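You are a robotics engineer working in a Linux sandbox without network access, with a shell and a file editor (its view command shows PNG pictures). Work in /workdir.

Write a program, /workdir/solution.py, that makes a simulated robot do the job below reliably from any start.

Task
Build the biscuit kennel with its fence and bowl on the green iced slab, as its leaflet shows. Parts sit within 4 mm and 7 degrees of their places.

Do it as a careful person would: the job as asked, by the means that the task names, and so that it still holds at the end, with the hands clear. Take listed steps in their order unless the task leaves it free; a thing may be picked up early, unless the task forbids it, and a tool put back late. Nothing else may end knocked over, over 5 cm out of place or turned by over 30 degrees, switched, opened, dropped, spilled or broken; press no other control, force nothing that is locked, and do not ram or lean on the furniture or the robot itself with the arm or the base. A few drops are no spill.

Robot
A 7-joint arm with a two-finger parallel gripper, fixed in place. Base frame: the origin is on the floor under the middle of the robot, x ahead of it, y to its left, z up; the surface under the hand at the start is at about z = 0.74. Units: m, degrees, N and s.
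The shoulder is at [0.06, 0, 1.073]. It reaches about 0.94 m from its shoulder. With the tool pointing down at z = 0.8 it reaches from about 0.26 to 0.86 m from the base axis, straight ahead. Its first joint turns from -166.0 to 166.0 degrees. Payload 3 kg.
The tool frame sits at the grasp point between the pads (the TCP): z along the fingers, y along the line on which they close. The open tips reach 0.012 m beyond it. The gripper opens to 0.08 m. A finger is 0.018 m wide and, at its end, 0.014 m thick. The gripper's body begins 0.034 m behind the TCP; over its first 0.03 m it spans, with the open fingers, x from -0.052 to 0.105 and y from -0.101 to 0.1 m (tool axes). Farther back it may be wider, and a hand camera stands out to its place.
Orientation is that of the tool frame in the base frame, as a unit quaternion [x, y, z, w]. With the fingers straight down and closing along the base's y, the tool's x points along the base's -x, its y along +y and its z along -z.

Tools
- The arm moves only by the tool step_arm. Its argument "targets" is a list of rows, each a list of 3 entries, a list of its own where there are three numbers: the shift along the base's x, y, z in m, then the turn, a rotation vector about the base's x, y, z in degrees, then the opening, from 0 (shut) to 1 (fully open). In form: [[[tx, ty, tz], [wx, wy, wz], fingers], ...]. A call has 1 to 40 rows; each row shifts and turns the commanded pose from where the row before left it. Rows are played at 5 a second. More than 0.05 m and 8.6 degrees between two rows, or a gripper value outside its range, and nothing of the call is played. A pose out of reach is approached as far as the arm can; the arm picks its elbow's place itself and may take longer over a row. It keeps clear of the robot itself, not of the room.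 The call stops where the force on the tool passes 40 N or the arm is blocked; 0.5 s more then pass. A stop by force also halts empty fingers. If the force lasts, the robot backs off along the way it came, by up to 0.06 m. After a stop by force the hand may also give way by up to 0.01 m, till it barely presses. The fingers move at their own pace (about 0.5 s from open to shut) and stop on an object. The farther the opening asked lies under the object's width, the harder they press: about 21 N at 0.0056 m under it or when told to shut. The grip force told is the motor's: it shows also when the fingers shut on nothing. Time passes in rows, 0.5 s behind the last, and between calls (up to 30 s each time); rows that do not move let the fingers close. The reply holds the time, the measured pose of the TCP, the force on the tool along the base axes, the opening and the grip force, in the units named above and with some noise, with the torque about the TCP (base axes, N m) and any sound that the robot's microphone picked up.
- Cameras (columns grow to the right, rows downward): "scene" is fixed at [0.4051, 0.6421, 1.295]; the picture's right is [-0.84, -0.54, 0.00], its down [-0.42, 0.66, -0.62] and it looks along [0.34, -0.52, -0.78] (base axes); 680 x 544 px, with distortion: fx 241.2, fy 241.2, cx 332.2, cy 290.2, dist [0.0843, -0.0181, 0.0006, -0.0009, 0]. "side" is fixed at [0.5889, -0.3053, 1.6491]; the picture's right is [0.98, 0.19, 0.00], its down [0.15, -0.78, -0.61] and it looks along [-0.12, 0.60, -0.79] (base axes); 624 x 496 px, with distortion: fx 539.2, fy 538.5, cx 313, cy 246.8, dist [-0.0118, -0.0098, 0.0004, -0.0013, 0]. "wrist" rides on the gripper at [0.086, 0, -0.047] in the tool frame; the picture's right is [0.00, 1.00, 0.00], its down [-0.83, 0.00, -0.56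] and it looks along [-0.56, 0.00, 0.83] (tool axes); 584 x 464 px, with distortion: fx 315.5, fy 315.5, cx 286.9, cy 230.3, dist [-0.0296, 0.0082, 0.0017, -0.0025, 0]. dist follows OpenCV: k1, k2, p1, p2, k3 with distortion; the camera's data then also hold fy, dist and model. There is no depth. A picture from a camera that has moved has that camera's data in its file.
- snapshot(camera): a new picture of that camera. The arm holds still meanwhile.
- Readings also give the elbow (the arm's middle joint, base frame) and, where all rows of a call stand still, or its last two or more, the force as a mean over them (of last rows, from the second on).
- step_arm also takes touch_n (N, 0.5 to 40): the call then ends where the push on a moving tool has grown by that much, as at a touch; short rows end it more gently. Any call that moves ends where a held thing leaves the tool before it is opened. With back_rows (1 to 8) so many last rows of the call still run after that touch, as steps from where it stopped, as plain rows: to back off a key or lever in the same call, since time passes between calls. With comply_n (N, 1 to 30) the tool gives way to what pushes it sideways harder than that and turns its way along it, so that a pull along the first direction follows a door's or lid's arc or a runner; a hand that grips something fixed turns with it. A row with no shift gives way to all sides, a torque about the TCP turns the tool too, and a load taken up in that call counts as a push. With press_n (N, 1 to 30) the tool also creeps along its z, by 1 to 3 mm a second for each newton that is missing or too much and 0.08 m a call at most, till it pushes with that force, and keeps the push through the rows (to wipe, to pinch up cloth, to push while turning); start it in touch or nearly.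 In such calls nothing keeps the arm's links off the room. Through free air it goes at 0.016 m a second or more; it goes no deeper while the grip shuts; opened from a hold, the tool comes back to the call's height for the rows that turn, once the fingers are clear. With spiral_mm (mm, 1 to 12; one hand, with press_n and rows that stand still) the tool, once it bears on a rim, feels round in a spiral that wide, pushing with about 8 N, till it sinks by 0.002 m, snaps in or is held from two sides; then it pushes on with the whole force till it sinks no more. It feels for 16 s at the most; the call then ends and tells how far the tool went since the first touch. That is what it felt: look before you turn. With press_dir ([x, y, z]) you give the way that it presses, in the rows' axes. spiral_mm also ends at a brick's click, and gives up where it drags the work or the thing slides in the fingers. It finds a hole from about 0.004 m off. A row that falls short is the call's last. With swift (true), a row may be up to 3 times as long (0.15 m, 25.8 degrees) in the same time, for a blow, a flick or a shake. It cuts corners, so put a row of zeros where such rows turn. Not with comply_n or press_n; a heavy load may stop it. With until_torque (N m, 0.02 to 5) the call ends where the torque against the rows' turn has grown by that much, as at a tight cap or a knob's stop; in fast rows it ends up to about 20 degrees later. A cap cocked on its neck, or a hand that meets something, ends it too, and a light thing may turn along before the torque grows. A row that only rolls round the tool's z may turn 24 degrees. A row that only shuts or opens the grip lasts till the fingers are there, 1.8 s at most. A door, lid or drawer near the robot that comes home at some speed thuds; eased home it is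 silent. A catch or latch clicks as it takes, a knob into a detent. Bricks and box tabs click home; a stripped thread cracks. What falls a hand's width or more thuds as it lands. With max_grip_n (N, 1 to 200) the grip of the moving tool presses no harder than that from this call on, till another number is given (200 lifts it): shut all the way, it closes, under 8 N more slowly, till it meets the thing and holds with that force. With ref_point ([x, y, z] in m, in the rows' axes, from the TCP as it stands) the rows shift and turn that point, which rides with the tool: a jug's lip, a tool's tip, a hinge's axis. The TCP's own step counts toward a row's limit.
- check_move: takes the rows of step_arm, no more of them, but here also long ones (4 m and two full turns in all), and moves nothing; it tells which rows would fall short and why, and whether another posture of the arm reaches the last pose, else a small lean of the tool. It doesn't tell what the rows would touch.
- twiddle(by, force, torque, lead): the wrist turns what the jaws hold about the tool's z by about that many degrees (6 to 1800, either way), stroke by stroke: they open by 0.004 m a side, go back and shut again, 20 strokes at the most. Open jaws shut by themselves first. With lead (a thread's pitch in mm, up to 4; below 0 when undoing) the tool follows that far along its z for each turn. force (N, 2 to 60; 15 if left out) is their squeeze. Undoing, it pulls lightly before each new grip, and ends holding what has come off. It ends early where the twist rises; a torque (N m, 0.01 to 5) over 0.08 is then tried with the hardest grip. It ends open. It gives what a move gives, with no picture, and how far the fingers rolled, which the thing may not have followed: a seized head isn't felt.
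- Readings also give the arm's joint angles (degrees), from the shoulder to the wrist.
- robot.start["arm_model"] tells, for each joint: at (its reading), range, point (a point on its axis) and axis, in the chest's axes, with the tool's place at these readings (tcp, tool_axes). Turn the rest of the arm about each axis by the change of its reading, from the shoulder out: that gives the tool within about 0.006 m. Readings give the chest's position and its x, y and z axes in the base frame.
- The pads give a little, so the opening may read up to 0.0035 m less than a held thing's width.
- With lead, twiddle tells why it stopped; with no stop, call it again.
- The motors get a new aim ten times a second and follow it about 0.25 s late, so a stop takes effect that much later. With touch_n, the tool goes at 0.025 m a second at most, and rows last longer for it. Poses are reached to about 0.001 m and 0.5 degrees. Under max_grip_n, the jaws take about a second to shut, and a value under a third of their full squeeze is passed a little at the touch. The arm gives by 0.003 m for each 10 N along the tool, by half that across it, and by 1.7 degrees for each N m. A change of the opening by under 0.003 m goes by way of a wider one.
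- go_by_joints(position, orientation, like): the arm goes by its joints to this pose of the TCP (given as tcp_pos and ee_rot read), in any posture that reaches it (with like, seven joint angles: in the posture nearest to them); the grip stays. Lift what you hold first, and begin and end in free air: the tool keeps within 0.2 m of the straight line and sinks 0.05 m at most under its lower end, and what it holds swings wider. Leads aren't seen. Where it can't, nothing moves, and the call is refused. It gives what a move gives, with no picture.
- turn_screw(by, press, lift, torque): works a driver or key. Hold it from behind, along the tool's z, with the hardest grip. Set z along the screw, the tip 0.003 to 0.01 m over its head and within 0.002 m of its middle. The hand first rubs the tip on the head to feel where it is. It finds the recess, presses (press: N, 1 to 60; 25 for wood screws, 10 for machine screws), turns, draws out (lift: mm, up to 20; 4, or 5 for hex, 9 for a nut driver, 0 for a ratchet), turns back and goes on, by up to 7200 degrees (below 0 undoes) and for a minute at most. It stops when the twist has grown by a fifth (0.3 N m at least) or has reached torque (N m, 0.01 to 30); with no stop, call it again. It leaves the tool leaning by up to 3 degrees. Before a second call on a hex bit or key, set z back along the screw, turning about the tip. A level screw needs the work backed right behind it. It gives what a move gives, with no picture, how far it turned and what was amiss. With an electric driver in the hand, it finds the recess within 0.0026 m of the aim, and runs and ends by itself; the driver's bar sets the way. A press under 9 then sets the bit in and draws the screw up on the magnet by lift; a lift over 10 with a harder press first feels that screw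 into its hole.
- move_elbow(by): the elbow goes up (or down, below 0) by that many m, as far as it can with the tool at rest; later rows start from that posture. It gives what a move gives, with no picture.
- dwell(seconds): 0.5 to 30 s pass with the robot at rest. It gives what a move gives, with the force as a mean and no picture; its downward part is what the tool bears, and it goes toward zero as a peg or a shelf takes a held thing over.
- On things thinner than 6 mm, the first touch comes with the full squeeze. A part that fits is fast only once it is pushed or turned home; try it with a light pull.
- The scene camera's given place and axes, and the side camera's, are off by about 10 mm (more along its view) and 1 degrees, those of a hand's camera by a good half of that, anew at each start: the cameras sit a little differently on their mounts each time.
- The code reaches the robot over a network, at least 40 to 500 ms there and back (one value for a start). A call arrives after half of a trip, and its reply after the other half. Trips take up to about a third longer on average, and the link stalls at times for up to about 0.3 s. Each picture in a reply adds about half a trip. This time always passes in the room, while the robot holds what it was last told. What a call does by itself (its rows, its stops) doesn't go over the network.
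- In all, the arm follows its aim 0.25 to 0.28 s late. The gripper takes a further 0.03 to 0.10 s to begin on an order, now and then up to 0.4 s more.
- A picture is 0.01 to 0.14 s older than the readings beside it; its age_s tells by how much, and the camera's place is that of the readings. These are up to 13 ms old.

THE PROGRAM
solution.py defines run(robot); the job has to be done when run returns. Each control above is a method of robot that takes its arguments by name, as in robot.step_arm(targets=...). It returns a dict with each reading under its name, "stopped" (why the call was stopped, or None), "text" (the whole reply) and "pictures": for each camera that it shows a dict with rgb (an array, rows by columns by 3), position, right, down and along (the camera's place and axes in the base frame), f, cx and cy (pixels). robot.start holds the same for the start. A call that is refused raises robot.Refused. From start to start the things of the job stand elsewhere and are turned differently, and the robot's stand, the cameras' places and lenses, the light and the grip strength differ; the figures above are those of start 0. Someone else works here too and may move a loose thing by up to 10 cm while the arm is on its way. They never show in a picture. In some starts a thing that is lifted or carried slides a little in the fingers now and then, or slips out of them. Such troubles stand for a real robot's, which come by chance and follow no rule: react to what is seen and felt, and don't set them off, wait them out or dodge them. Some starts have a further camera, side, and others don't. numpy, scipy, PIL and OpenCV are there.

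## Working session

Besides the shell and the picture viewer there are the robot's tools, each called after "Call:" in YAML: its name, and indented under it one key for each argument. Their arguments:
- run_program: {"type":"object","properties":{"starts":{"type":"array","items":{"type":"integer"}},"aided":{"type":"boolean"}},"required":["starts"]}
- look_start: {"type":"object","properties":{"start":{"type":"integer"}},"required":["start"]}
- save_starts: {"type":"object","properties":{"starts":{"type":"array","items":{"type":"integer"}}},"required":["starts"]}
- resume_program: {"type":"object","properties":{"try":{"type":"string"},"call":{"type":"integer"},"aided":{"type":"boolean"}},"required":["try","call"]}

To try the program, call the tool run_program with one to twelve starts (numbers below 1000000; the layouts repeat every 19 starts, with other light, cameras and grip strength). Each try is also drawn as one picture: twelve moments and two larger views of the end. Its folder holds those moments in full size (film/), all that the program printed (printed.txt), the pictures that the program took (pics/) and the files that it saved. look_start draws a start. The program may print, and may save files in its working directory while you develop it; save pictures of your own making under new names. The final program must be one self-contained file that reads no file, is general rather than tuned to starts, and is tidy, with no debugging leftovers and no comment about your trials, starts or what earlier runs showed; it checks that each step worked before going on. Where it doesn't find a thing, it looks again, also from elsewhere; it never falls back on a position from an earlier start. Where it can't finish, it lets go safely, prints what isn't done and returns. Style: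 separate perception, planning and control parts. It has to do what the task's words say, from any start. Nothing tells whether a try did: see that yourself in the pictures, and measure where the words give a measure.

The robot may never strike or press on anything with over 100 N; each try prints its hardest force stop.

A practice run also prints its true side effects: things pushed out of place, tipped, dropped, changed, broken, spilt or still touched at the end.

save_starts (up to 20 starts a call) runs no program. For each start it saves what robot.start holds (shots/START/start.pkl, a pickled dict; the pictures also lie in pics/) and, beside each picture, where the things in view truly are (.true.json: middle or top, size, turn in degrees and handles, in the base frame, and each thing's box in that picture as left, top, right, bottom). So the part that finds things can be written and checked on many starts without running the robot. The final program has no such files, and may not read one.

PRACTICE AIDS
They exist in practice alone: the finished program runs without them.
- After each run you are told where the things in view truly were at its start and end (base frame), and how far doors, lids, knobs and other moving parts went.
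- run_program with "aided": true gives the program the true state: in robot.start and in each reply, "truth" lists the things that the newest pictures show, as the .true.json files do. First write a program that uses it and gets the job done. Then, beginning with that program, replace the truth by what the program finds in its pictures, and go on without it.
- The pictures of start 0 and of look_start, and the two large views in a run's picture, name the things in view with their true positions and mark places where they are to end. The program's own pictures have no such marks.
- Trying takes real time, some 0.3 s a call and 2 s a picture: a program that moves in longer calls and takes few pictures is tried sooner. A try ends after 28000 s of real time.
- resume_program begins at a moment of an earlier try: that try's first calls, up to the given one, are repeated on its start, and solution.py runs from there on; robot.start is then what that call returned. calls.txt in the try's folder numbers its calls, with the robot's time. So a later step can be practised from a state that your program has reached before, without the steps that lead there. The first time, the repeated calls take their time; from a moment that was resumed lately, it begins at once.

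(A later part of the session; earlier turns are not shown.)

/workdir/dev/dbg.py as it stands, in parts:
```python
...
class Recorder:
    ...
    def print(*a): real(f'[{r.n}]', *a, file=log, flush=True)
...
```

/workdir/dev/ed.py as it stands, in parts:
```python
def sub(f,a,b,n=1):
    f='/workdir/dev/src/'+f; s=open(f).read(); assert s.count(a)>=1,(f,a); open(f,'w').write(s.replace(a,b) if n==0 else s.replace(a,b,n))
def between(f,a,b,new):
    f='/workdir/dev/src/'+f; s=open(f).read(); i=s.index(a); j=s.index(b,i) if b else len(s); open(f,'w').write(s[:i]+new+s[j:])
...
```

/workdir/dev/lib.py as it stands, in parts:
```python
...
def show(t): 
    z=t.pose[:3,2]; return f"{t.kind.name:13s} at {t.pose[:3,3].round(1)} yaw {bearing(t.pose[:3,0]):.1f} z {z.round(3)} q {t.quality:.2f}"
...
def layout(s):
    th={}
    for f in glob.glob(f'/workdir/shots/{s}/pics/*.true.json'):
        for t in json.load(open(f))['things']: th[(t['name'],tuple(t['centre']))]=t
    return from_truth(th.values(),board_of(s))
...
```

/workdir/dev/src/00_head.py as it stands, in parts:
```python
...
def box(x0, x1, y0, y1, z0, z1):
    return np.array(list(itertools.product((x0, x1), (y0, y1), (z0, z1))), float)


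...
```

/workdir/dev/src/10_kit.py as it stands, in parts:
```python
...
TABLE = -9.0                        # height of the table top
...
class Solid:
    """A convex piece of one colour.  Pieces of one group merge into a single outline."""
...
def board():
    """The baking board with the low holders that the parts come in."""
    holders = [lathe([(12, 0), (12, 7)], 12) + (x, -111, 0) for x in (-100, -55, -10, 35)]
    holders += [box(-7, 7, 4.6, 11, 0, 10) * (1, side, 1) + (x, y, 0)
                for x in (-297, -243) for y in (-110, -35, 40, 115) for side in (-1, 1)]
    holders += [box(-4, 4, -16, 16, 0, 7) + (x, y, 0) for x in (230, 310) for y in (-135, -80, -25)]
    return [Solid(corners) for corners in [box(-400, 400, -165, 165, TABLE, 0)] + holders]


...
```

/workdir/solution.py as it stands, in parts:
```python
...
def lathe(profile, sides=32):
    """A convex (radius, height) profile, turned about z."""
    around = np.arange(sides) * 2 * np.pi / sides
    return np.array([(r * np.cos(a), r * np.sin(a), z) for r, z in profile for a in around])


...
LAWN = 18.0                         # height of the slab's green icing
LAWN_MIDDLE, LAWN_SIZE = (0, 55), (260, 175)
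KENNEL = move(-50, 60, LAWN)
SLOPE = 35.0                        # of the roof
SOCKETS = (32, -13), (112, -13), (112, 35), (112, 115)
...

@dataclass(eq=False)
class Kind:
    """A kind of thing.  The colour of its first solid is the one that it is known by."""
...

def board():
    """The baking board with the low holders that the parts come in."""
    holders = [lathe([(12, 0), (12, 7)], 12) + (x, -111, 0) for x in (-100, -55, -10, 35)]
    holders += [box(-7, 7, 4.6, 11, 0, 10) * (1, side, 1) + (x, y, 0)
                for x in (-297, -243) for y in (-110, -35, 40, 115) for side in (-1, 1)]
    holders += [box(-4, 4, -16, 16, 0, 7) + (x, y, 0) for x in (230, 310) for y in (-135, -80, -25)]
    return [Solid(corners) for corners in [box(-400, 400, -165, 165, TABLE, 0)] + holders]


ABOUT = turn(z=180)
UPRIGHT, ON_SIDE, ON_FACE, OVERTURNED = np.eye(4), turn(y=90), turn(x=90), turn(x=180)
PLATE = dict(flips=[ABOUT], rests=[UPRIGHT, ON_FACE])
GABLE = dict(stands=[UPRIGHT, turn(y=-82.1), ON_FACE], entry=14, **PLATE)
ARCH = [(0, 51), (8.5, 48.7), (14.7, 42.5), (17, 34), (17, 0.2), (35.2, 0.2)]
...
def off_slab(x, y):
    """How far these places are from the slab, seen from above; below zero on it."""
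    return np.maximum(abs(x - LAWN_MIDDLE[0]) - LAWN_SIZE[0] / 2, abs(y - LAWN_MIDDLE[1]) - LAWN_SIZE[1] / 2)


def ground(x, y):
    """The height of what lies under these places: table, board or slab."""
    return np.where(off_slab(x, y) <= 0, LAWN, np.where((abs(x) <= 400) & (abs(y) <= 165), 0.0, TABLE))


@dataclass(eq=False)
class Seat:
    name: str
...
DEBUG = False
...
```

```bash
cd /workdir/dev; sed -n 331,640p src/20_perception.py; cat dbg.py; cat ed.py; cat build.sh
```

```text
        """The share of the views that see the colour in a cell.  One that sees another part there counts little."""
        own, parts, bare = (self.counts[..., n].astype(np.float32)
                            for n in (PART_COLOURS.index(colour), -3, -1 if colour == 'mint' else -2))
        return own / (own + 0.2 * (parts - own) + (2 if colour in ('mint', 'red', 'carob') else 6) * bare + 1)

    def resting(self, kind, rests, count):
        """The likeliest poses of things of a kind that rest in these ways, on the ground or on a holder."""
        filled = self.filled(kind.colour)
        rows, columns = np.nonzero(cv2.dilate(filled.max(axis=0), disc(2)) > 0.4)
        flat = self.LOW[:2] + self.CELL * np.c_[columns, rows]
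        filled = np.pad(filled, 32)
        strides = np.array(filled.strides[::-1]) // filled.itemsize
        filled = filled.ravel()
        found = []
        for rest, lift in itertools.product(rests, (0, 7)):
            floor = apply(rest, kind.corners - kind.middle)[:, 2].min()
            places = np.c_[flat, ground(*flat.T) + lift - floor]
            cells = (np.round((places - self.LOW) / self.CELL).astype(int) + 32) @ strides
            span = 1 if kind.round and rest is UPRIGHT else 360 if rest is not UPRIGHT else 180
            for heading in np.arange(0, span, min(30, 400 / kind.radius)):
                turned = turn(z=heading) @ rest
                core, halo = (np.round(apply(turned, points - kind.middle) / self.CELL).astype(int) @ strides
                              for points in (kind.core, kind.halo))
                halo = halo[apply(turned, kind.halo - kind.middle)[:, 2] > floor]
                likely = np.arange(len(cells))
                for some_core in (core[:4], core[:16]):
                    likely = likely[filled[cells[likely, None] + some_core].mean(axis=1) > 0.25]
                scores = (filled[cells[likely, None] + core].mean(axis=1)
                          - filled[cells[likely, None] + halo].mean(axis=1))
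                found += [(score, places[cell], turned) for score, cell in zip(scores, likely) if score > 0.12]
        return self.best(kind, found, count, 0.4 * kind.radius + 6, 180)

    def tumbled(self, kind, count):
        """The likeliest poses of a thing that may lie in any way, found by improving many chance poses."""
        filled, chance = self.filled(kind.colour), np.random.default_rng(0)
        cells = (self.LOW + self.CELL * lattice((0, 0, 0), np.subtract(self.SHAPE, 1), 1).astype(np.float32))
        filled[(cells[:, 2] < ground(cells[:, 0], cells[:, 1]) - 1).reshape(self.SHAPE).T] = -1
        odds = np.maximum(filled.T.ravel() - 0.3, 0).astype(float) ** 4 + 1e-15
        filled, probes = np.pad(filled, 1, constant_values=-1), np.vstack([kind.core, kind.halo]) - kind.middle

        def score(places, axes):
            points = places[:, None] + probes @ axes.transpose(0, 2, 1)
            x, y, z = self.cells(points).T
            inside, outside = np.split(filled[z, y, x], [len(kind.core)])
            afloat = (points[..., 2].T - self.tops[y, x])[:len(kind.core)].min(axis=0)
            return inside.mean(axis=0) - outside.clip(0).mean(axis=0) - 0.5 * ramp(afloat, 8, 40)

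        places = cells[chance.choice(len(cells), 600, p=odds / odds.sum())].astype(float)
        axes = Rotation.from_quat(chance.normal(size=(len(places), 4))).as_matrix()
        scores = score(places, axes)
        for size in np.geomspace(0.5, 0.03, 120):
            moved = places + chance.normal(size=places.shape) * size * kind.radius * 0.3
            turned = Rotation.from_rotvec(chance.normal(size=places.shape) * size * 0.7).as_matrix() @ axes
            trial = score(moved, turned)
            better = trial > scores
            places[better], axes[better], scores[better] = moved[better], turned[better], trial[better]
        found = [(score, place, frame(turned, (0, 0, 0))) for score, place, turned in zip(scores, places, axes)]
        return self.best(kind, found, count, 10, 15)

    def best(self, kind, found, count, distance, angle):
        """Of poses given as score, middle and turn, the best that differ by the distance or the angle."""
        tried, chosen = [], []
        for score, place, turned in sorted(found, key=lambda entry: -entry[0])[:4000]:
            guess = Thing(kind, move(*place) @ turned @ move(*-kind.middle), score)
            if all(length(place - other) > distance or angle < 180 and guess.off(pose)[1] > angle
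                   for other, pose in tried):
                tried.append((place, guess.pose))
                chosen += [guess] * (not any(overlap(guess, thing) for thing in self.known))
            if len(chosen) == count or score < 0.12:
                break
        return chosen


def overlap(one, other):
    """Whether two things take up the same room."""
    inside = other.distance(apply(one.pose, one.kind.core)) < 1
    return inside.mean() > 0.15 or length(one.middle - other.middle) < 8


def in_the_way(thing, others):
    """Those of the other things that are in a thing's place or over it, the highest first."""
    column = np.vstack([apply(move(z=z) @ thing.pose, some(thing.kind.cloud, 600)) for z in range(0, 140, 3)])
    met = [other for other in others if length((other.middle - thing.middle)[:2]) < 160
           and other.distance(column).min() < -2]
    return sorted(met, key=lambda other: -other.middle[2])


def views_of(thing, views, others, count=4):
    """The views that show the most of a thing."""
    core = apply(thing.pose, thing.kind.core[:30])
    others = others + [Thing(thing.kind.trim, thing.pose)]

    def worth(view):
        points = apply(inverse(view.camera), core)
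        shown = view.shows(view.project(points))
        return (shown & ~view.hides(core, others)).mean() / length(points.mean(axis=0)) if shown.any() else 0

    ranked = sorted(((worth(view), view) for view in views), key=lambda entry: -entry[0])
    return [view for value, view in ranked[:count] if value > 0]


class Stocktaking:
    """Works out from a set of views where the parts of the kit are, given what was known before."""

    def __init__(self, views, seats):
        self.views, self.seats, self.kit, self.found = views, seats, [seat.kind for seat in seats], []

    def wants(self, kind):
        """How many more things of a kind there are.  The two gables are told apart at the end."""
        kinds = GABLES if kind in GABLES else (kind,)
        return sum(other in kinds for other in self.kit) - sum(thing.kind in kinds for thing in self.found)

    def admits(self, thing):
        return self.wants(thing.kind) > 0 and not any(overlap(thing, other) for other in self.found)

    def fit(self, guess, others, spread=(6, 6, 3, 4, 4, 6)):
        """The guess, fitted to the views that show it best.  A pose in which nothing could rest counts less."""
        others = [BOARD, SLAB] + others
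        views = views_of(guess, self.views, others)
        thing = settled(refine(guess, views, others, spread)) if views else Thing(guess.kind, guess.pose, 0)
        if thing.kind in GABLES:
            thing.quality = max(judge(Thing(kind, thing.pose), views, others) for kind in GABLES)
        if thing.kind is BOWL:
            thing = mouth_up(thing, views)
        thing.quality *= 1 if supported(thing, others) else 0.7
        if DEBUG == 2: print('   ', round(guess.quality, 2), show(thing), supported(thing, others))
        return thing

    def check(self, known):
        """Takes over the known things that the views bear out or can't see, and returns the doubtful ones.

        A seated part has been measured from close by, so it takes plain evidence to overturn that.  One that lies
        under other seated parts hardly shows, and is borne out by them.
        """
        seated = [thing for seat in self.seats[::-1] for thing in known if seat.takes(thing)]
        doubtful = []
        for thing in seated + [thing for thing in known if thing not in seated]:
            others = [BOARD, SLAB] + without(known, thing)
            views = views_of(thing, self.views, others)
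            coloured = colouring(thing, views, others)
            if len(coloured) < len(thing.kind.core):
                self.found.append(thing)
                continue
            old = judge(thing, views, others, slack=1.2 if thing in seated else 0.6)
            new = self.fit(thing, without(known, thing))
            if DEBUG == 2: print('      known', round(old, 2), round(coloured.mean(), 2), len(coloured))
            if thing in seated and (old > FOUND or in_the_way(thing, [t for t in self.found if t in seated])):
                self.found.append(new if new.quality > max(PLAIN, old + 0.3) else thing)
            elif max(old, new.quality) > SURE:
                self.found.append(new if new.quality > old + 0.15 else thing)
            elif coloured.mean() > 0.5:
                doubtful += [new, Thing(thing.kind, thing.pose, max(old + 0.15, 0.5))]
        return doubtful

    def seek(self, guesses_of, spread):
        """Takes in the new things that are beyond doubt, and returns the doubtful ones."""
        kinds, doubtful = [kind for kind in dict.fromkeys(self.kit) if self.wants(kind)], []
        if kinds:
            votes = Votes(self.views, list(self.found))
            for guess in sorted((g for kind in kinds for g in guesses_of(votes, kind)), key=lambda g: -g.quality):
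                if self.admits(guess):
                    thing = self.fit(guess, self.found, spread)
                    upright = thing.pose[2, :3] @ thing.kind.rests[0][2, :3] > 0.998
                    thing.quality += 0.1 * upright
                    (self.found if upright and thing.quality > PLAIN and self.admits(thing) else doubtful).append(thing)
        return doubtful

    def tell_gables_apart(self, known):
        """A gable that has not moved keeps its kind.  Of the others, the one that looks more open has the doorway."""
        def openness(thing):
            others = [BOARD, SLAB] + without(self.found, thing)
            closed, doorway = (judge(Thing(kind, thing.pose), views_of(thing, self.views, others), others)
                               for kind in GABLES)
            return doorway - closed

        gables, kinds = [thing for thing in self.found if thing.kind in GABLES], [k for k in GABLES if k in self.kit]
        for thing, old in itertools.product(list(gables), known):
            if old.kind in kinds and thing in gables and overlap(thing, old):
                thing.kind = old.kind
                gables.remove(thing)
                kinds.remove(old.kind)
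        gables.sort(key=openness)
        if len(gables) == 1 and openness(gables[0]) > 0:
            kinds.reverse()
        for thing, kind in zip(gables, kinds):
            thing.kind = kind

    def take(self, known):
        """First the things known before, then those that stand as they should, then those that lie in other ways.

        A part that has fallen into a seat is half hidden by its neighbours, and is looked for there by name.
        """
        def upright(votes, kind):
            return votes.resting(kind, kind.rests[:1], 4 + 2 * self.wants(kind))

        def fallen(votes, kind):
            return votes.resting(kind, kind.rests[1:], 3) + votes.tumbled(kind, 4 + 3 * self.wants(kind))

        doubtful = self.check(known) + self.seek(upright, (6, 6, 3, 4, 4, 6)) + self.seek(fallen, (6, 6, 6, 10, 10, 10))
        guesses = [Thing(seat.kind, seat.pose) for seat in self.seats] * bool(known)
        fits = [self.fit(guess, self.found) for guess in guesses if self.admits(guess)]
        doubtful += [thing for thing in fits if thing.quality > 0.5]
        for thing in sorted(doubtful, key=lambda thing: -thing.quality):
            if thing.quality > FOUND and self.admits(thing):
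                self.found.append(thing)
        self.tell_gables_apart(known)
        return self.found


def refine_held(held, view, others):
    """The thing in the fingers, with its pose in the tool frame.  It may have slid or swung between the pads."""
    spread = 3 if held.kind is STICK else 0.4, 1, 1.5, 0.7, 1.5, 2 if held.kind is ROOF else 0.7
    best = None
    for slide, tip in ((0, 0), (6, 0), (0, 10), (0, -10), (12, 0), (-6, 0), (5, 20), (5, -20), (5, 35), (5, -35)):
        guess = Thing(held.kind, view.tool @ move(z=slide) @ turn(y=tip) @ held.pose)
        seen = refine(guess, [view], others, spread, (5, 3, 3, 2, 1.5, 1), view.tool, slack=1.2)
        if best is None or seen.quality > best.quality + 0.25:
            best = seen
        if best.quality > SURE:
            break
    return Thing(held.kind, inverse(view.tool) @ best.pose, best.quality)


def spot_slab(view, height):
    """The rough pose of the board in the base frame, if the view shows the slab lying at about that height."""
    cell, low, size = 3.0, np.array([-200.0, -1000.0, height]), (450, 667)
    plane = view.lens @ (inverse(view.given) @ move(*low))[:3, [0, 1, 3]] * (cell, cell, 1)
    green = cv2.warpPerspective(view.shade('lawn') * view.valid, plane, size, flags=cv2.WARP_INVERSE_MAP) > 127
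    green &= lattice((0, 0), np.subtract(size, 1), 1).reshape(*size, 2).transpose(1, 0, 2) @ plane[2, :2] > -plane[2, 2]
    best = None
    for contour in cv2.findContours(green.astype(np.uint8), cv2.RETR_EXTERNAL, cv2.CHAIN_APPROX_SIMPLE)[0]:
        middle, sides, heading = cv2.minAreaRect(contour)
        off = abs(np.log((np.sort(sides)[::-1] + 1) * cell / LAWN_SIZE)).max()
        off += max(0.0, 0.75 - cv2.contourArea(contour) / (np.prod(sides) + 1))
        if off < 0.3 and (best is None or off < best[0]):
            best = off, low + (*np.multiply(middle, cell), 0), heading + 90 * (sides[1] > sides[0])
    if best is None:
        return None
    _, place, heading = best
    heading += 180 * (abs(wrap(heading + 90 - bearing(place))) > 90)        # the leaflet stands on the far side
    return move(*place) @ turn(z=heading) @ move(-LAWN_MIDDLE[0], -LAWN_MIDDLE[1], -LAWN)


class Eye:
    """The wrist camera, with what has been learnt about its mount and its colours."""

    def __init__(self, robot, arm):
        self.robot, self.arm = robot, arm
        self.mounts, self.mount_error, self.white = [], np.eye(4), np.ones(3)

    def look(self):
        view = View(self.robot.snapshot(camera='wrist')['pictures']['wrist'], self.arm.opening, self.white)
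        self.mounts.append(inverse(self.arm.reading) @ view.given)
        return self.locate(view)

    def locate(self, view):
        mount = np.median(self.mounts, axis=0)
        given = inverse(self.arm.reach.board) @ view.given
        view.camera, view.tool = given @ self.mount_error, given @ inverse(frame(mount[:3, :3], mount[:3, 3]))
        return view

    def balance(self, views):
        """Takes the bare board around the slab for white."""
        flat = lattice((-200, -90), (170, 150), 6)
        board = np.c_[flat, np.zeros(len(flat))][off_slab(*flat.T) > 5]
        pixels = [view.project(apply(inverse(view.camera), board)) for view in views]
        rgb = np.vstack([sample(view.rgb, p[view.shows(p)]) for view, p in zip(views, pixels)])
        top = rgb.max(axis=1)
        tint = np.median(rgb[(rgb.min(axis=1) > 0.65 * top) & (top > 0.4) & (top < 0.97)], axis=0)
        self.white = self.white * tint / tint.mean()
        for view in views:
            view.rgb, view.shades = view.rgb / np.float32(tint / tint.mean()), {}

    def follow_slab(self, views, things):
        """Moves the board frame along if the views show that the slab has been shifted.  Returns the shift."""
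        before = judge(SLAB, views, things)
        if before > PLAIN:
            return np.eye(4)
        seen = refine(SLAB, views, things, (5, 5, 0.01, 0.01, 0.01, 3), (12, 8, 6, 4, 2, 1.5))
        if seen.quality < FOUND:
            rough = refine(Thing(BARE_SLAB, np.eye(4)), views, [], (20, 20, 0.01, 0.01, 0.01, 5), (40, 25, 15, 8, 4))
            things = [Thing(t.kind, rough.pose @ t.pose) if off_slab(*t.middle[:2]) < 0 else t for t in things]
            seen = refine(Thing(SLAB.kind, rough.pose), views, things, (5, 5, 0.01, 0.01, 0.01, 3), (8, 6, 4, 2, 1.5))
        if seen.quality < max(0.6, before + 0.2):
            return np.eye(4)
        if DEBUG: print('   SLAB MOVED', difference(np.eye(4), seen.pose), before, seen.quality)
        self.arm.reach.board = self.arm.reach.board @ seen.pose
        for view in views:
            self.locate(view)
        return seen.pose

    def calibrate(self, views):
        """Finds the board's pose and the camera's mount from views of the slab.  Tells how well they then fit."""
        for kind, reaches in ((BARE_SLAB, (30, 15, 8, 4)), (SLAB.kind, (5, 3, 2, 1.5, 1.5))):
            x = adjust(Thing(kind, np.eye(4)), views, lambda view, x: inverse(view.camera @ twist(x[6:])) @ twist(x[:6]),
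                       (20, 20, 20, 0.01, 0.01, 5, 8, 8, 10, 1, 1, 1), reaches, [])
            self.arm.reach.board = self.arm.reach.board @ twist(x[:6])
            self.mount_error = self.mount_error @ twist(x[6:])
            for view in views:
                self.locate(view)
        return judge(SLAB, views, [])


# ---------------------------------------------------------------------------------------------------- dev only
import pickle, sys, time, traceback
np.set_printoptions(suppress=True, precision=1, linewidth=200)
LIMIT, DROPS = 3200, {'closed gable': .15, 'doorway gable': .15, 'side wall': .2, 'roof': .25, 'ridge stick': .35, 'bowl': .25, 'post': .15, 'rail': .2}
class Recorder:
    def __init__(s, robot):
        s.r, s.start, s.Refused, s.n, s.b = robot, robot.start, robot.Refused, 0, None
        s.f = open('rec.pkl', 'wb'); s.clock = 0; s.stops = ''; s.fate = {}
        s.rng = np.random.default_rng(int(robot.start['pictures']['wrist']['rgb'].sum()))
        pickle.dump(dict(call='start', reply=robot.start), s.f)
    def inject(s, k, tag):
        sc = s.b.scout
        if not (sc.held and 'carry' in tag and 'travel' in tag and 'free_hand' not in tag): return None
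        seat = s.b.empty_seats()[0]
        if seat.name in s.fate: return None
        s.fate[seat.name] = s.rng.random() < DROPS.get(seat.kind.name, 0)
        if not s.fate[seat.name]: return None
        rows = k['targets']; i = int(s.rng.integers(len(rows) // 3, max(len(rows) - 3, len(rows) // 3 + 1))); op = (s.b.hold.width + 10) / 80
        r = s.r.step_arm(targets=(rows[:i] + [[a, b, op] for a, b, _ in rows[i:i + 3]])[:40])
        r = s.r.step_arm(targets=[[[0, 0, 0], [0, 0, 0], 0]] * 2)
        r['stopped'] = f'INJECTED drop at row {i}/{len(rows)}'
        return r
    def __getattr__(s, name):
        def call(**k):
            if s.clock > LIMIT: raise SystemError('dev time limit')
            tag = [f.name for f in traceback.extract_stack()[:-1]]; tag = tag[len(tag) - tag[::-1].index('run'):] if 'run' in tag else tag
            r = (name == 'step_arm' and s.inject(k, tag)) or getattr(s.r, name)(**k); s.n += 1
            e = dict(call=name, args=k, reply=r, tag=tag, n=s.n)
            if s.b:
                sc = s.b.scout
                e.update(board=s.b.reach.board, mount_error=sc.eye.mount_error, white=sc.eye.white, opening=s.b.arm.opening, told=s.b.arm.told,
                         things=[(t.kind.name, t.pose, any(q.takes(t) for q in s.b.seats)) for t in sc.things], held=sc.held and (sc.held.kind.name, sc.held.pose))
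            pickle.dump(e, s.f); s.f.flush()
            if 'clock' in r:
                s.clock = r['clock']
                st = [l for l in r['text'].split('\n') if l.startswith('stops so far')]
                if st and st[0] != s.stops: s.stops = st[0]; print(f'  !! call {s.n} t={s.clock:.0f} {tag} {st[0]} | {r["stopped"]}')
            return r
        return call
def show(t):
    return f"{t.kind.name} {t.pose[:3,3]} yaw {bearing(t.pose[:3,0]):.1f} tilt {angle_between(t.pose[:3,2],(0,0,1)):.1f} q {t.quality:.2f}"
real_run, RealBuilder = run, Builder
def run(robot):
    global DEBUG, print, Builder
    r = Recorder(robot); t0 = time.process_time(); DEBUG = True; log = open('log.txt', 'w'); real = print
    def print(*a): real(f'[{r.n}]', *a, file=log, flush=True)
    def Builder(robot): r.b = RealBuilder(robot); return r.b
    try: real_run(r)
    except Exception: traceback.print_exc(file=log)
    print('END', [s.name for s in r.b.empty_seats()][:1], 'clock', r.clock, 'calls', r.n, 'cpu', round(time.process_time() - t0)); print = real
def sub(f,a,b,n=1):
    f='/workdir/dev/src/'+f; s=open(f).read(); assert s.count(a)>=1,(f,a); open(f,'w').write(s.replace(a,b) if n==0 else s.replace(a,b,n))
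def between(f,a,b,new):
    f='/workdir/dev/src/'+f; s=open(f).read(); i=s.index(a); j=s.index(b,i) if b else len(s); open(f,'w').write(s[:i]+new+s[j:])
H,K,P,L,C,J='00_head.py','10_kit.py','20_perception.py','30_planning.py','40_control.py','50_job.py'
#!/bin/bash
cd /workdir; cat dev/src/[0-9]*.py "$@" > solution.py; python -c "import ast;ast.parse(open('/workdir/solution.py').read())"; wc -l solution.py
```

```bash
cd /workdir/dev; cat t55.py; cat t50.py; cat lib.py; ls /workdir/runs | tail -30; df -h /workdir | tail -1
```

```text
from lib import *
ims=[]
for run in sys.argv[1:]:
    sh=[]
    for e in stream(run):
        if e['call']=='snapshot': sh.append(e)
        if len(sh)==25: break
    vs=[view_of(e,sh[-1]) for e in sh[:24]]; acc=[]
    for v in vs:
        pl=v.lens@(inverse(v.camera)@move(-410,-175,5))[:3][:,[0,1,3]]*(.5,.5,1)
        im=cv2.warpPerspective(v.rgb,pl,(1640,330),flags=cv2.WARP_INVERSE_MAP|cv2.INTER_LINEAR); ok=cv2.warpPerspective((v.valid*~v.covered(fingers(v.tool,v.opening))).astype(np.uint8),pl,(1640,330),flags=cv2.WARP_INVERSE_MAP)>0
        X,Y=np.meshgrid(np.arange(1640)*.5-410,np.arange(330)*.5-175); d=np.hypot(X-v.camera[0,3],Y-v.camera[1,3]); acc.append((im,np.where(ok,d,1e9)))
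    best=np.argmin([a[1] for a in acc],axis=0); im=np.choose(best[...,None],[a[0] for a in acc])
    im=(im[:,:,::-1].clip(0,1)*255).astype(np.uint8).copy()
    for s in BOARD.kind.solids[1:]:
        cv2.polylines(im,[cv2.convexHull(((s.corners[:,:2]+(410,175))*2).round().astype(np.int32))],True,(0,0,255),1)
    im=im[::-1].copy(); cv2.putText(im,run,(10,30),0,.8,(255,0,0),2); ims.append(im)
sheet(ims,1)
from lib import *
import lib
# planner on made-up drops
def sim(s,k,thing_at,verbose=False):
    R=Reach(start_of(s)); R.board=board_of(s); P=Planner(R); loose=layout(s); seats=leaflet(); things=list(loose)
    for seat in seats[:k+1]:
        c=sorted([t for t in things if t.kind is seat.kind and not any(q.takes(t) for q in seats)],key=lambda t:t.off(seat.pose)[0])
        if not c: return None
        things.remove(c[0]); src=c[0]
        if seat is not seats[k]: things.append(Thing(seat.kind,seat.pose))
    t=thing_at(src,seats[k],things)
    if t is None: return None
    things.append(t); moves=[]; at=t.middle.round(); up=t.pose[2,:3].round(1); hh=bearing(t.pose[:3,2] if t.kind.round else t.pose[:3,0]); t0=time.time()
    last=max(i for i,q in enumerate(seats) if q.kind is t.kind)
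    for n in range(int(os.environ.get('N',24))):
        empty=[q for q in seats if not any(map(q.takes,things))]
        if not empty or seats.index(empty[0])>last: break
        if not spare_parts(empty[0],seats,things): break
        pl=P.next_transfer(empty[0],seats,things)
        if pl is None: moves.append('NONE'); break
        pl.thing.pose=move(z=-pl.seat.drop if pl.seat else 0)@pl.place
        if pl.seat: pl.thing.pose=pl.seat.pose
        elif pl.thing.kind in (RAIL,BOWL,ROOF) and 0.2<abs(pl.place[2,2])<0.87: pl.thing.pose=lying(pl.thing.kind,UPRIGHT,*pl.thing.middle[:2],bearing(pl.place[:3,0]))[0].pose
        if os.environ.get('V'): print('    ',pl.thing.kind.name,pl.thing.middle.round(),pl.thing.pose[:3,2].round(1),[(round(split_turn(T)[0]),round(length(split_turn(T)[1]))) for T in (pl.place@pl.hold.pose,)],pl.hold.width,flush=True)
        moves.append(('*' if pl.thing is t else '')+pl.thing.kind.name.split()[-1]+('>S' if pl.seat else '>p')+f'{pl.cost:.0f}')
    else: moves.append('LOOP')
    print(s,seats[k].name,at,up,'h%.0f'%hh,' '.join(moves),f'{time.time()-t0:.0f}s',flush=True)
def lying(kind,rest,x,y,h):
    p=move(x,y,0)@turn(z=h)@rest@move(*-kind.middle); c=apply(p,kind.corners); g=ground(*c[:,:2].T)
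    return Thing(kind,move(z=g.max()-c[:,2].min())@p),g.min()==g.max()
def random_drop(rng,onslab):
    def f(src,seat,things):
        ob=Obstacles(things)
        for _ in range(300):
            u=rng.uniform(0.2,1.1); xy=src.middle[:2]*(1-u)+seat.pose[:2,3]*u+rng.normal(size=2)*45
            if onslab and off_slab(*xy)>40: continue
            rests=seat.kind.rests[:1] if seat.kind in (ROOF,STICK) else seat.kind.rests[1:]+seat.kind.rests[:1]*(seat.kind in (BOWL,RAIL))*2
            t,flat=lying(seat.kind,rests[rng.integers(len(rests))],*xy,rng.uniform(0,360))
            if flat and xy[1]>-190 and ob.gap(Thing(t.kind,move(z=2.5)@t.pose))>1: return t
    return f
if __name__=='__main__':
    if sys.argv[1]=='x':
        sim(81%19,11,lambda *a:lying(POST,ON_SIDE,88,29,30)[0])
        sim(81%19,11,lambda *a:lying(POST,ON_SIDE,75,20,120)[0])
        sim(86%19,6,lambda *a:lying(STICK,ON_SIDE,24,50,90)[0])
        c=pickle.load(open('cases/015_start86_0277.pkl','rb')); f=Stocktaking([view_of(e,c[0]) for e in c],leaflet()).take(scene_of(c[0])[2:])
        sim(86%19,6,lambda *a:[t for t in f if t.kind is STICK][0])
    else:
        rng=np.random.default_rng(int(sys.argv[1]))
        for i in range(int(sys.argv[2])): sim(int(rng.integers(19)),int(rng.integers(14)),random_drop(rng,True))
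import glob,pickle,time,sys
for f in sorted(glob.glob('/workdir/dev/src/[0-9]*.py')): exec(compile(open(f).read(),f,'exec'))
np.set_printoptions(suppress=True,precision=2,linewidth=200)
MG=frame(np.array([[0,-.8269,-.5624],[1,0,0],[0,-.5624,.8269]]),(85.8,0,-47.6))
def old(f,opening=80,white=(1.03,1,.95)):
    he=np.load('/workdir/dev/he0.npy'); F=move(529.2,319.7,749.1)@turn(z=-45)
    d=pickle.load(open(f,'rb')); v=View(d['pictures']['wrist'],d.get('opening',opening/1000)*1000,white)
    v.camera=inverse(F)@v.given@twist(he); v.tool=inverse(F)@v.given@inverse(MG); return v
def V0(n): return old(f'/workdir/runs/002_start0/{n}.pkl' if n[0]=='v' else f'/workdir/runs/003_start0/{n}.pkl' if n[0]=='w' else f'/workdir/runs/007_start0/{n}.pkl')
def bgr(v,s=1): return cv2.resize((v.rgb[:,:,::-1].clip(0,1)*255).astype(np.uint8),None,fx=s,fy=s,interpolation=cv2.INTER_CUBIC)
def sheet(ims,nc,out='/workdir/dev/a.png'):
    ims=list(ims); h=max(i.shape[0] for i in ims); w=max(i.shape[1] for i in ims)
    ims=[np.pad(i,((0,h-i.shape[0]),(0,w-i.shape[1]),(0,0))) for i in ims]
    while len(ims)%nc: ims.append(np.zeros_like(ims[0]))
    cv2.imwrite(out,np.vstack([np.hstack(ims[i:i+nc]) for i in range(0,len(ims),nc)]))
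PAL=dict(white=(110,110,110),lawn=(0,120,0),cocoa=(120,40,40),biscuit=(0,140,255),carob=(255,0,0),pink=(255,150,255),red=(0,0,255),mint=(255,255,0))
def classes(v):
    im=np.zeros(v.rgb.shape,np.uint8)
    for c,col in PAL.items(): im[v.shade(c,v.camera[2,3]*1.15 if v.camera is not None else 300)>127]=col
    im[(v.shade('cocoa')>127)&(v.shade('biscuit')>127)&(v.shade('carob')<128)]=(0,70,130)
    return im
def overlay(v,things,others=(),s=3,crop=True,reach=2):
    im=bgr(v,s); P=[]
    for t in things:
        pose=inverse(v.camera)@t.pose; e=find_edges(v,t,pose,reach,[o for o in others if o is not t]); m=misfit(v,e,pose); p=v.project(apply(pose,e.points)); P.append(p)
        for q,w,r in zip(p,e.weights,m):
            cv2.circle(im,tuple(np.round(((q+.5)*s-.5)*16).astype(int)),int(16*max(1,s/2.5)),(0,255,255) if w>.1 and abs(r)<1.2 else (255,0,255) if w>.1 else (255,80,0),-1,cv2.LINE_AA,4)
    P=np.vstack(P) if P else np.zeros((0,2))
    if crop and len(P):
        a=np.maximum(P.min(0)-15,0).astype(int)*s; b=(P.max(0)+15).astype(int)*s; im=im[a[1]:b[1],a[0]:b[0]]
    return im[::-1,::-1]
def show(t): 
    z=t.pose[:3,2]; return f"{t.kind.name:13s} at {t.pose[:3,3].round(1)} yaw {bearing(t.pose[:3,0]):.1f} z {z.round(3)} q {t.quality:.2f}"
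import json
ORG={}
def board_of(s):
    s%=19
    if s not in ORG:
        for c in ('scene','wrist'):
            g=[t for t in json.load(open(f'/workdir/shots/{s}/pics/000_{c}.true.json'))['things'] if t['name'].startswith('closed')]
            if g: break
        o=np.array(g[0]['centre'][:2])*1000-turn(z=-45)[:2,:2]@[-270,115]; o0=np.array([529.2,319.7]); o=o0+np.round((o-o0)/35.355)*35.355
        ORG[s]=move(o[0],o[1],749.1)@turn(z=-45)
    return ORG[s]
NAMES={'closed':CLOSED_GABLE,'doorway':DOORWAY_GABLE,'wall':WALL,'roof':ROOF,'stick':STICK,'bowl':BOWL,'post':POST,'rail':RAIL}
def from_truth(truth,F):
    out=[]
    for t in truth:
        k=[v for n,v in NAMES.items() if n in t['name']]
        if not k: continue
        k=k[0]; p=apply(inverse(F),np.array(t['centre'])*1000); y=t['yaw']+45
        R=turn(z=y-90)@ON_SIDE if k is STICK else turn(z=y)
        th=Thing(k,move(*p)@R@move(*-k.middle)); th.tilt=t['tilt']; out.append(th)
    return out
def layout(s):
    th={}
    for f in glob.glob(f'/workdir/shots/{s}/pics/*.true.json'):
        for t in json.load(open(f))['things']: th[(t['name'],tuple(t['centre']))]=t
    return from_truth(th.values(),board_of(s))
def start_of(s): return pickle.load(open(f'/workdir/shots/{s}/start.pkl','rb'))
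KINDS={k.name:k for k in NAMES.values()}
def records(run):
    out=[]
    with open(f'/workdir/runs/{run}/rec.pkl','rb') as f:
        while True:
            try: out.append(pickle.load(f))
            except EOFError: return out
def shots_of(rec): return [e for e in rec if e['call']=='snapshot' and 'wrist' in e['reply']['pictures']]
def view_of(e,cal=None):
    cal=cal or e
    v=View(e['reply']['pictures']['wrist'],e['opening'],cal['white']); g=inverse(cal['board'])@v.given
    v.camera=g@cal['mount_error']; v.tool=g@inverse(MG); v.e=e; return v
class Stub: pass
def eye_for(board,s=0):
    arm=Stub(); arm.reach=Reach(start_of(s%19)); arm.reach.board=board; arm.opening=80
    eye=Eye(None,arm); eye.mounts=[MG]; return eye
S8=[21,23,26,27,28,29,30,31,33,35,36,37]
import os
def cal_views(s,run='008'):
    sh=[]
    for e in stream(f'{run}_start{s}'):
        if e['call']=='snapshot': sh.append(e)
        if len(sh)==(17 if run=='008' else 24): break
    vs=[view_of(e,sh[-1]) for e in sh]; f=f'/workdir/dev/cal_{run}_{s}.pkl'
    eye=eye_for(sh[-1]['board'],s); eye.mount_error=sh[-1]['mount_error']
    if os.path.exists(f): eye.arm.reach.board,eye.mount_error=pickle.load(open(f,'rb'))
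    for v in vs: eye.locate(v)
    if not os.path.exists(f):
        eye.calibrate(vs); pickle.dump((eye.arm.reach.board,eye.mount_error),open(f,'wb'))
    th={}
    for e in sh:
        for t in e['reply']['truth']: th[(t['name'],tuple(t['centre']))]=t
    return vs,from_truth(th.values(),eye.arm.reach.board)
def compare(found,truth):
    out=''; used=set()
    for t in truth:
        c=[f for f in found if f.kind is t.kind and length(f.middle-t.middle)<15]
        if not c: out+=f' MISS {t.kind.name}{t.middle.round()}'
        else:
            f=c[0]; used.add(f); d=length(f.middle-t.middle); a=abs(angle_between(f.pose[:3,2],t.pose[:3,2])); a=min(a,180-a)
            if d>2 or a>5 or f.quality<.6: out+=f' [{t.kind.name} d{d:.1f} a{a:.0f} q{f.quality:.2f}]'
    for f in found:
        if f not in used: out+=f' FALSE {f.kind.name}{f.middle.round()} q{f.quality:.2f}'
    return out
def stream(run):
    with open(f'/workdir/runs/{run}/rec.pkl','rb') as f:
        while True:
            try: yield pickle.load(f)
            except EOFError: return
def scene_of(e): return [BOARD,SLAB]+[Thing(KINDS[n],p) for n,p,_ in e['things']]
def truth_near(e,t):
    c=[x for x in from_truth(e['reply'].get('truth',[]),e['board']) if x.kind is t.kind]
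    return min(c,key=lambda x:length(x.middle-t.middle)) if c else None
012_start27
013_start57
013_start60
013_start63
013_start65
013_start66
013_start69
013_start70
013_start71
013_start72
013_start73
013_start74
013_start75
014_start60
015_start80
015_start81
015_start82
015_start83
015_start84
015_start85
015_start86
015_start87
016_start88
016_start89
016_start90
016_start91
016_start92
016_start93
016_start94
016_start96
/dev/vda        252G  8.6G   73G  11% /
```

```bash
cd /workdir/dev; cp -r src src_v4; python - <<'E'
from ed import *
sub(K,"for x in (-100, -55, -10, 35)]","for x in (-125, -70, -15, 40)]")
sub(K,"    holders += [box(-4, 4, -16, 16, 0, 7) + (x, y, 0) for x in (230, 310) for y in (-135, -80, -25)]\n    return [Solid(corners) for corners in [box(-400, 400, -165, 165, TABLE, 0)] + holders]",
"""    holders += [box(-4, 4, -16, 16, 0, 7) + (x, y, 0)
                for xs, y in (((230, 310), -135), ((243, 297), -80), ((243, 297), -25)) for x in xs]
    return [Solid(corners) for corners in [box(-397, 397, -165, 165, TABLE, 0)] + holders]""")
E
python t55.py 016_start88 016_start93 013_start70; python -c "
import cv2;a=cv2.imread('a.png');print(a.shape)"; python -c "
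from lib import *
for t in layout(0): print(show(t))"
```

```text
(990, 1640, 3)
closed gable  at [-270.5  114.6   -0.1] yaw 0.0 z [0. 0. 1.] q 1.00
doorway gable at [-270.5   39.7   -0.1] yaw 0.0 z [0. 0. 1.] q 1.00
side wall     at [-270.5  -35.3   -0.1] yaw 0.0 z [0. 0. 1.] q 1.00
side wall     at [-270.5 -110.2   -0.1] yaw 0.0 z [0. 0. 1.] q 1.00
roof          at [214.6  84.9  -0.1] yaw 0.0 z [0. 0. 1.] q 1.00
roof          at [334.1 102.6  -0.1] yaw -89.0 z [0. 0. 1.] q 1.00
ridge stick   at [269.8 -25.4  13.9] yaw 0.0 z [1. 0. 0.] q 1.00
post          at [ -15.9 -189.4   -9.2] yaw 172.0 z [0. 0. 1.] q 1.00
post          at [-119.9 -174.6   -9.2] yaw -98.0 z [0. 0. 1.] q 1.00
post          at [ 104.3 -137.1   -0.2] yaw 136.0 z [0. 0. 1.] q 1.00
post          at [  52.  -176.7   -9.2] yaw -103.0 z [0. 0. 1.] q 1.00
rail          at [269.8 -80.5  10.9] yaw 0.0 z [0. 0. 1.] q 1.00
rail          at [ 269.8 -135.7   10.9] yaw 0.0 z [0. 0. 1.] q 1.00
bowl          at [ -61.9 -159.    -0.2] yaw -134.0 z [0. 0. 1.] q 1.00
```

View /workdir/dev/a.png

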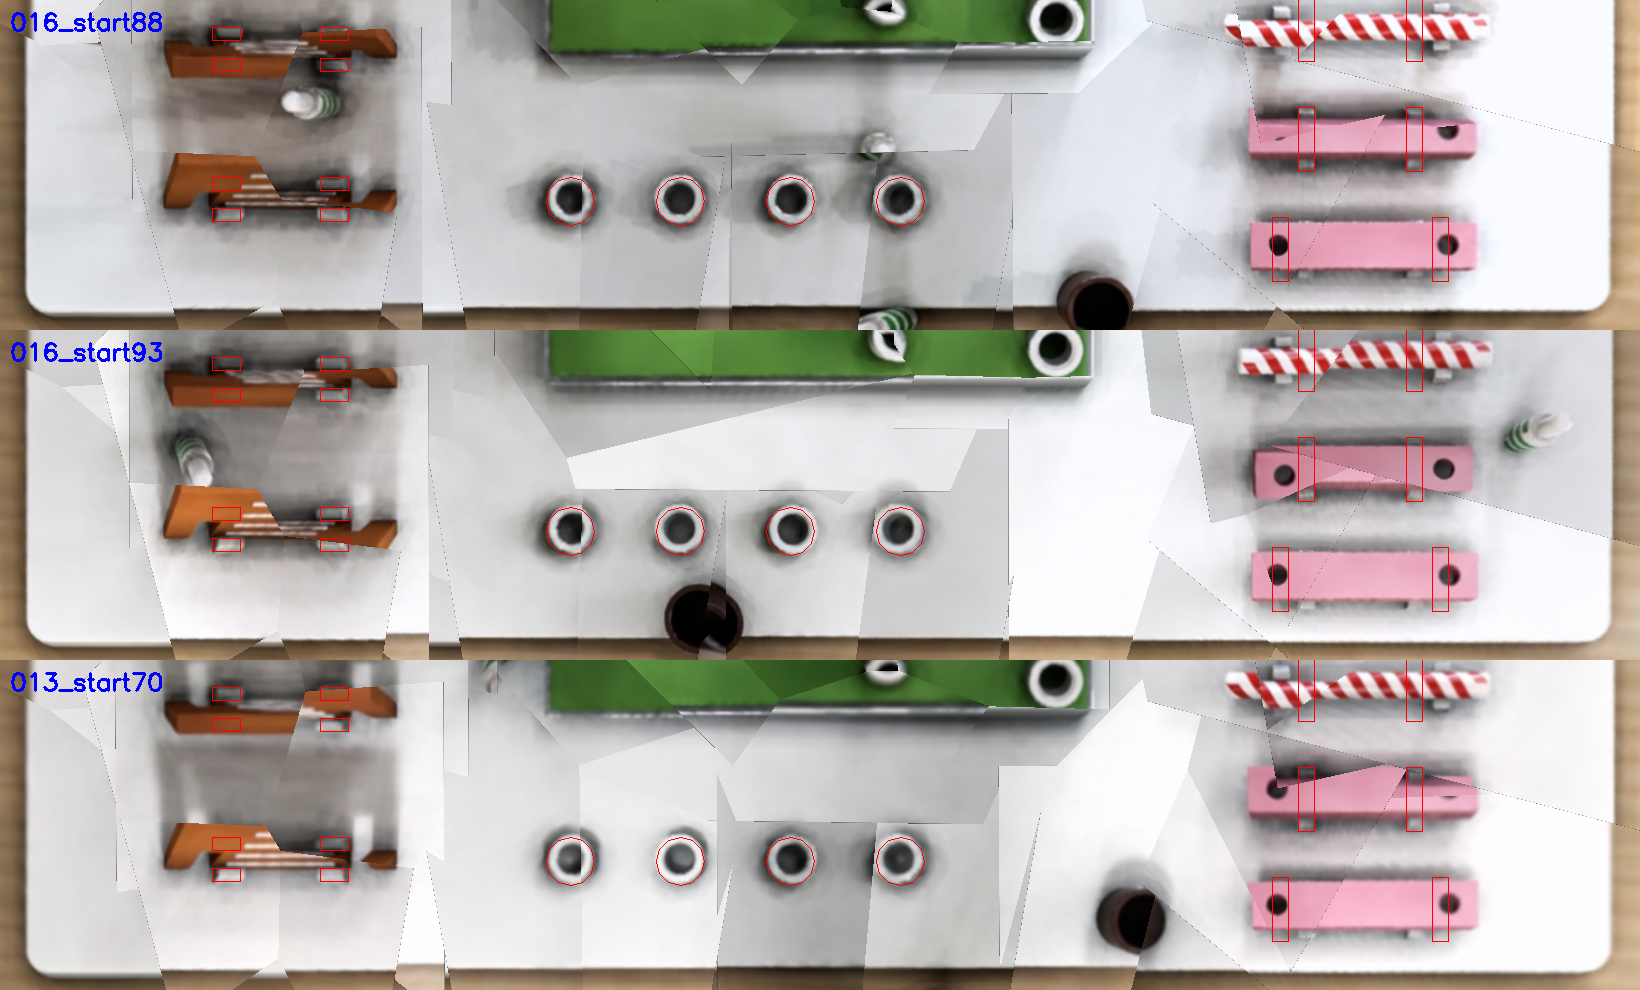

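```bash
cd /workdir/dev; python - <<'E'
from ed import *
between(K,'def board():','ABOUT = turn','''def board():
    """The baking board with the tray of the slab and the low holders that the parts come in."""
    (x, y), (long, wide) = LAWN_MIDDLE, np.divide(LAWN_SIZE, 2) + RIM
    pieces = [box(-397, 397, -165, 165, TABLE, 0), box(x - long, x + long, y - wide, y + wide, 0, TRAY)]
    pieces += [lathe([(12, 0), (12, 7)], 12) + (x, -111, 0) for x in (-125, -70, -15, 40)]
    pieces += [box(-7, 7, 4.6, 11, 0, 10) * (1, side, 1) + (x, y, 0)
               for x in (-297, -243) for y in (-110, -35, 40, 115) for side in (-1, 1)]
    pieces += [box(-4, 4, -12, 12, 0, 12) + (x, -25, 0) for x in (230, 310)]
    pieces += [box(-4, 4, -15, 15, 0, 7) + (x, y, 0) for x in (243, 297) for y in (-135, -80)]
    return [Solid(corners) for corners in pieces]


''')
sub(K,"LAWN_MIDDLE, LAWN_SIZE = (0, 55), (260, 175)\n","LAWN_MIDDLE, LAWN_SIZE = (0, 55), (260, 175)\nTRAY, RIM = 12.0, 5.0               # height of the tray under the icing, and how far it stands out\n")
between(K,'def ground(x, y):','@dataclass(eq=False)\nclass Seat','''def ground(x, y):
    """The height of what lies under these places: slab, tray, board or table."""
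    off = off_slab(x, y)
    return np.select([off <= 0, off <= RIM, (abs(x) <= 397) & (abs(y) <= 165)], [LAWN, TRAY, 0.0], TABLE)


''')
E
cat > strip.py <<'E'
import re,sys,glob
out=[]
for f in sorted(glob.glob('/workdir/dev/src/[0-9]*.py')):
    for l in open(f):
        if re.match(r'\s*if DEBUG\b',l) or l.startswith('DEBUG = '): continue
        out.append(l)
s=''.join(out); assert 'DEBUG' not in s
open('/workdir/solution.py','w').write(s); import ast; ast.parse(s); print(len(out),'lines;',[(i+1,len(l)-1) for i,l in enumerate(out) if len(l)>121])
E
python strip.py; cat t54.py; cat t23.py | head -40
```

```text
1965 lines; [(449, 123), (450, 131), (556, 130), (988, 121), (1215, 121), (1361, 123), (1460, 122), (1615, 121)]
from lib import *
run=sys.argv[1]; ns=list(map(int,sys.argv[2:])); ims=[]
for e in stream(run):
    if e.get('n') in ns:
        v=view_of(e); sc=scene_of(e); ims.append(cv2.resize(overlay(v,sc[2:] if not os.environ.get('RAW') else [],sc,2,crop=False),None,fx=.6,fy=.6,interpolation=cv2.INTER_AREA))
    if e.get('n',0)>max(ns): break
sheet(ims,2)
from lib import *
run=sys.argv[1]; a,b=int(sys.argv[2]),int(sys.argv[3]); ims=[]
for e in stream(run):
    if a<=e.get('n',-1)<=b:
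        r=e['reply']
        if 'tcp_pos' in r:
            T=inverse(e['board'])@frame(Rotation.from_quat(r['ee_rot']).as_matrix(),np.array(r['tcp_pos'])*1000)
            print(e['n'],'/'.join(e['tag'][2:]),'t',r['clock'],T[:3,3].round(1),'h %.0f lean %.0f'%(split_turn(T)[0],length(split_turn(T)[1])),'F',(np.array(r['wrist_force'])@e['board'][:3,:3]).round(1),'op',round(r['opening']*1000,1),r['grip_force'],len(e['args'].get('targets',[])),r['stopped'])
            if len(sys.argv)>4: print(r['text'])
        elif e['call']=='snapshot':
            print(e['n'],'snapshot',[(t['name'],apply(inverse(e['board']),np.array(t['centre'])*1000).round(1),t['yaw'],t['tilt']) for t in r.get('truth',[]) if 'board' in t['name'] or 'bowl' in t['name'] or 'slab' in t['name']])
            ims.append(bgr(view_of(e))[::-1,::-1])
if ims: sheet(ims,min(3,len(ims)))
```

```bash
cd /workdir/dev; sed -i 's/^LIMIT, DROPS = .*/LIMIT, DROPS = 3200, {}/' dbg.py; echo "#INJ LIMIT, DROPS = 3200, {'closed gable': .15, 'doorway gable': .15, 'side wall': .2, 'roof': .25, 'ridge stick': .35, 'bowl': .25, 'post': .15, 'rail': .2}" > inj.txt; ./build.sh dev/dbg.py; time python t5.py 3 2>&1 | tail -16 | cut -c1-170
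```

```text
2030 solution.py
3 back gable  [-271.  115.] [ 0.  0. 81.] h  180 lean  0 | h  180 lean  0 op 22  #  1.2 0.8s
3 front gable [-271.   40.] [ 0.  0. 81.] h  180 lean  0 | h  180 lean  0 op 22  #  1.2 0.6s
3 right wall  [-271.  -35.] [ 0.  0. 52.] h  180 lean  0 | h   90 lean  0 op 22  #  1.3 0.5s
3 left wall   [-271. -110.] [ 0.  0. 52.] h  180 lean  0 | h   90 lean  0 op 22  #  1.3 0.5s
3 left roof   [214.  85.] [ 0.  0. 20.] h  105 lean  0 | h  105 lean 35 op 32  #  3.8 1.5s
3 right roof  [330.  61.] [ 0.  0. 21.] h   10 lean  8 | h   -0 lean 27 op 32  #  4.0 1.0s
3 ridge stick [269. -25.] [-8.  0.  0.] h   -0 lean  0 | h   90 lean  0 op 26  #  2.2 0.8s
3 bowl        [ 148. -136.] [ 0.  0. 24.] h  127 lean  8 | h  180 lean  8 op 46  #  6.1 3.9s
3 post 1      [   3. -180.] [-2.  0. 35.] h -171 lean 16 | h  165 lean 16 op 28  #  4.6 5.6s
3 post 2      [  41. -190.] [ 1.  0. 35.] h   76 lean  8 | h   45 lean  8 op 28  #  3.1 2.6s
3 post 3      [-173.   92.] [-1.  0. 35.] h   18 lean  8 | h  135 lean  8 op 28  #  3.9 4.9s
3 post 4      [-163. -159.] [ 1.  0. 35.] h  116 lean  8 | h   60 lean  8 op 28  #  3.1 1.7s
3 side rail   [270. -80.] [0. 0. 6.] h   -0 lean  0 | h   90 lean  0 op 36  #  2.3 0.3s
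3 front rail  [ 270. -135.] [0. 0. 6.] h   -0 lean  0 | h  180 lean  0 op 36  #  2.1 0.1s
real	0m25.836s
user	0m28.100s
sys	0m0.578s
```

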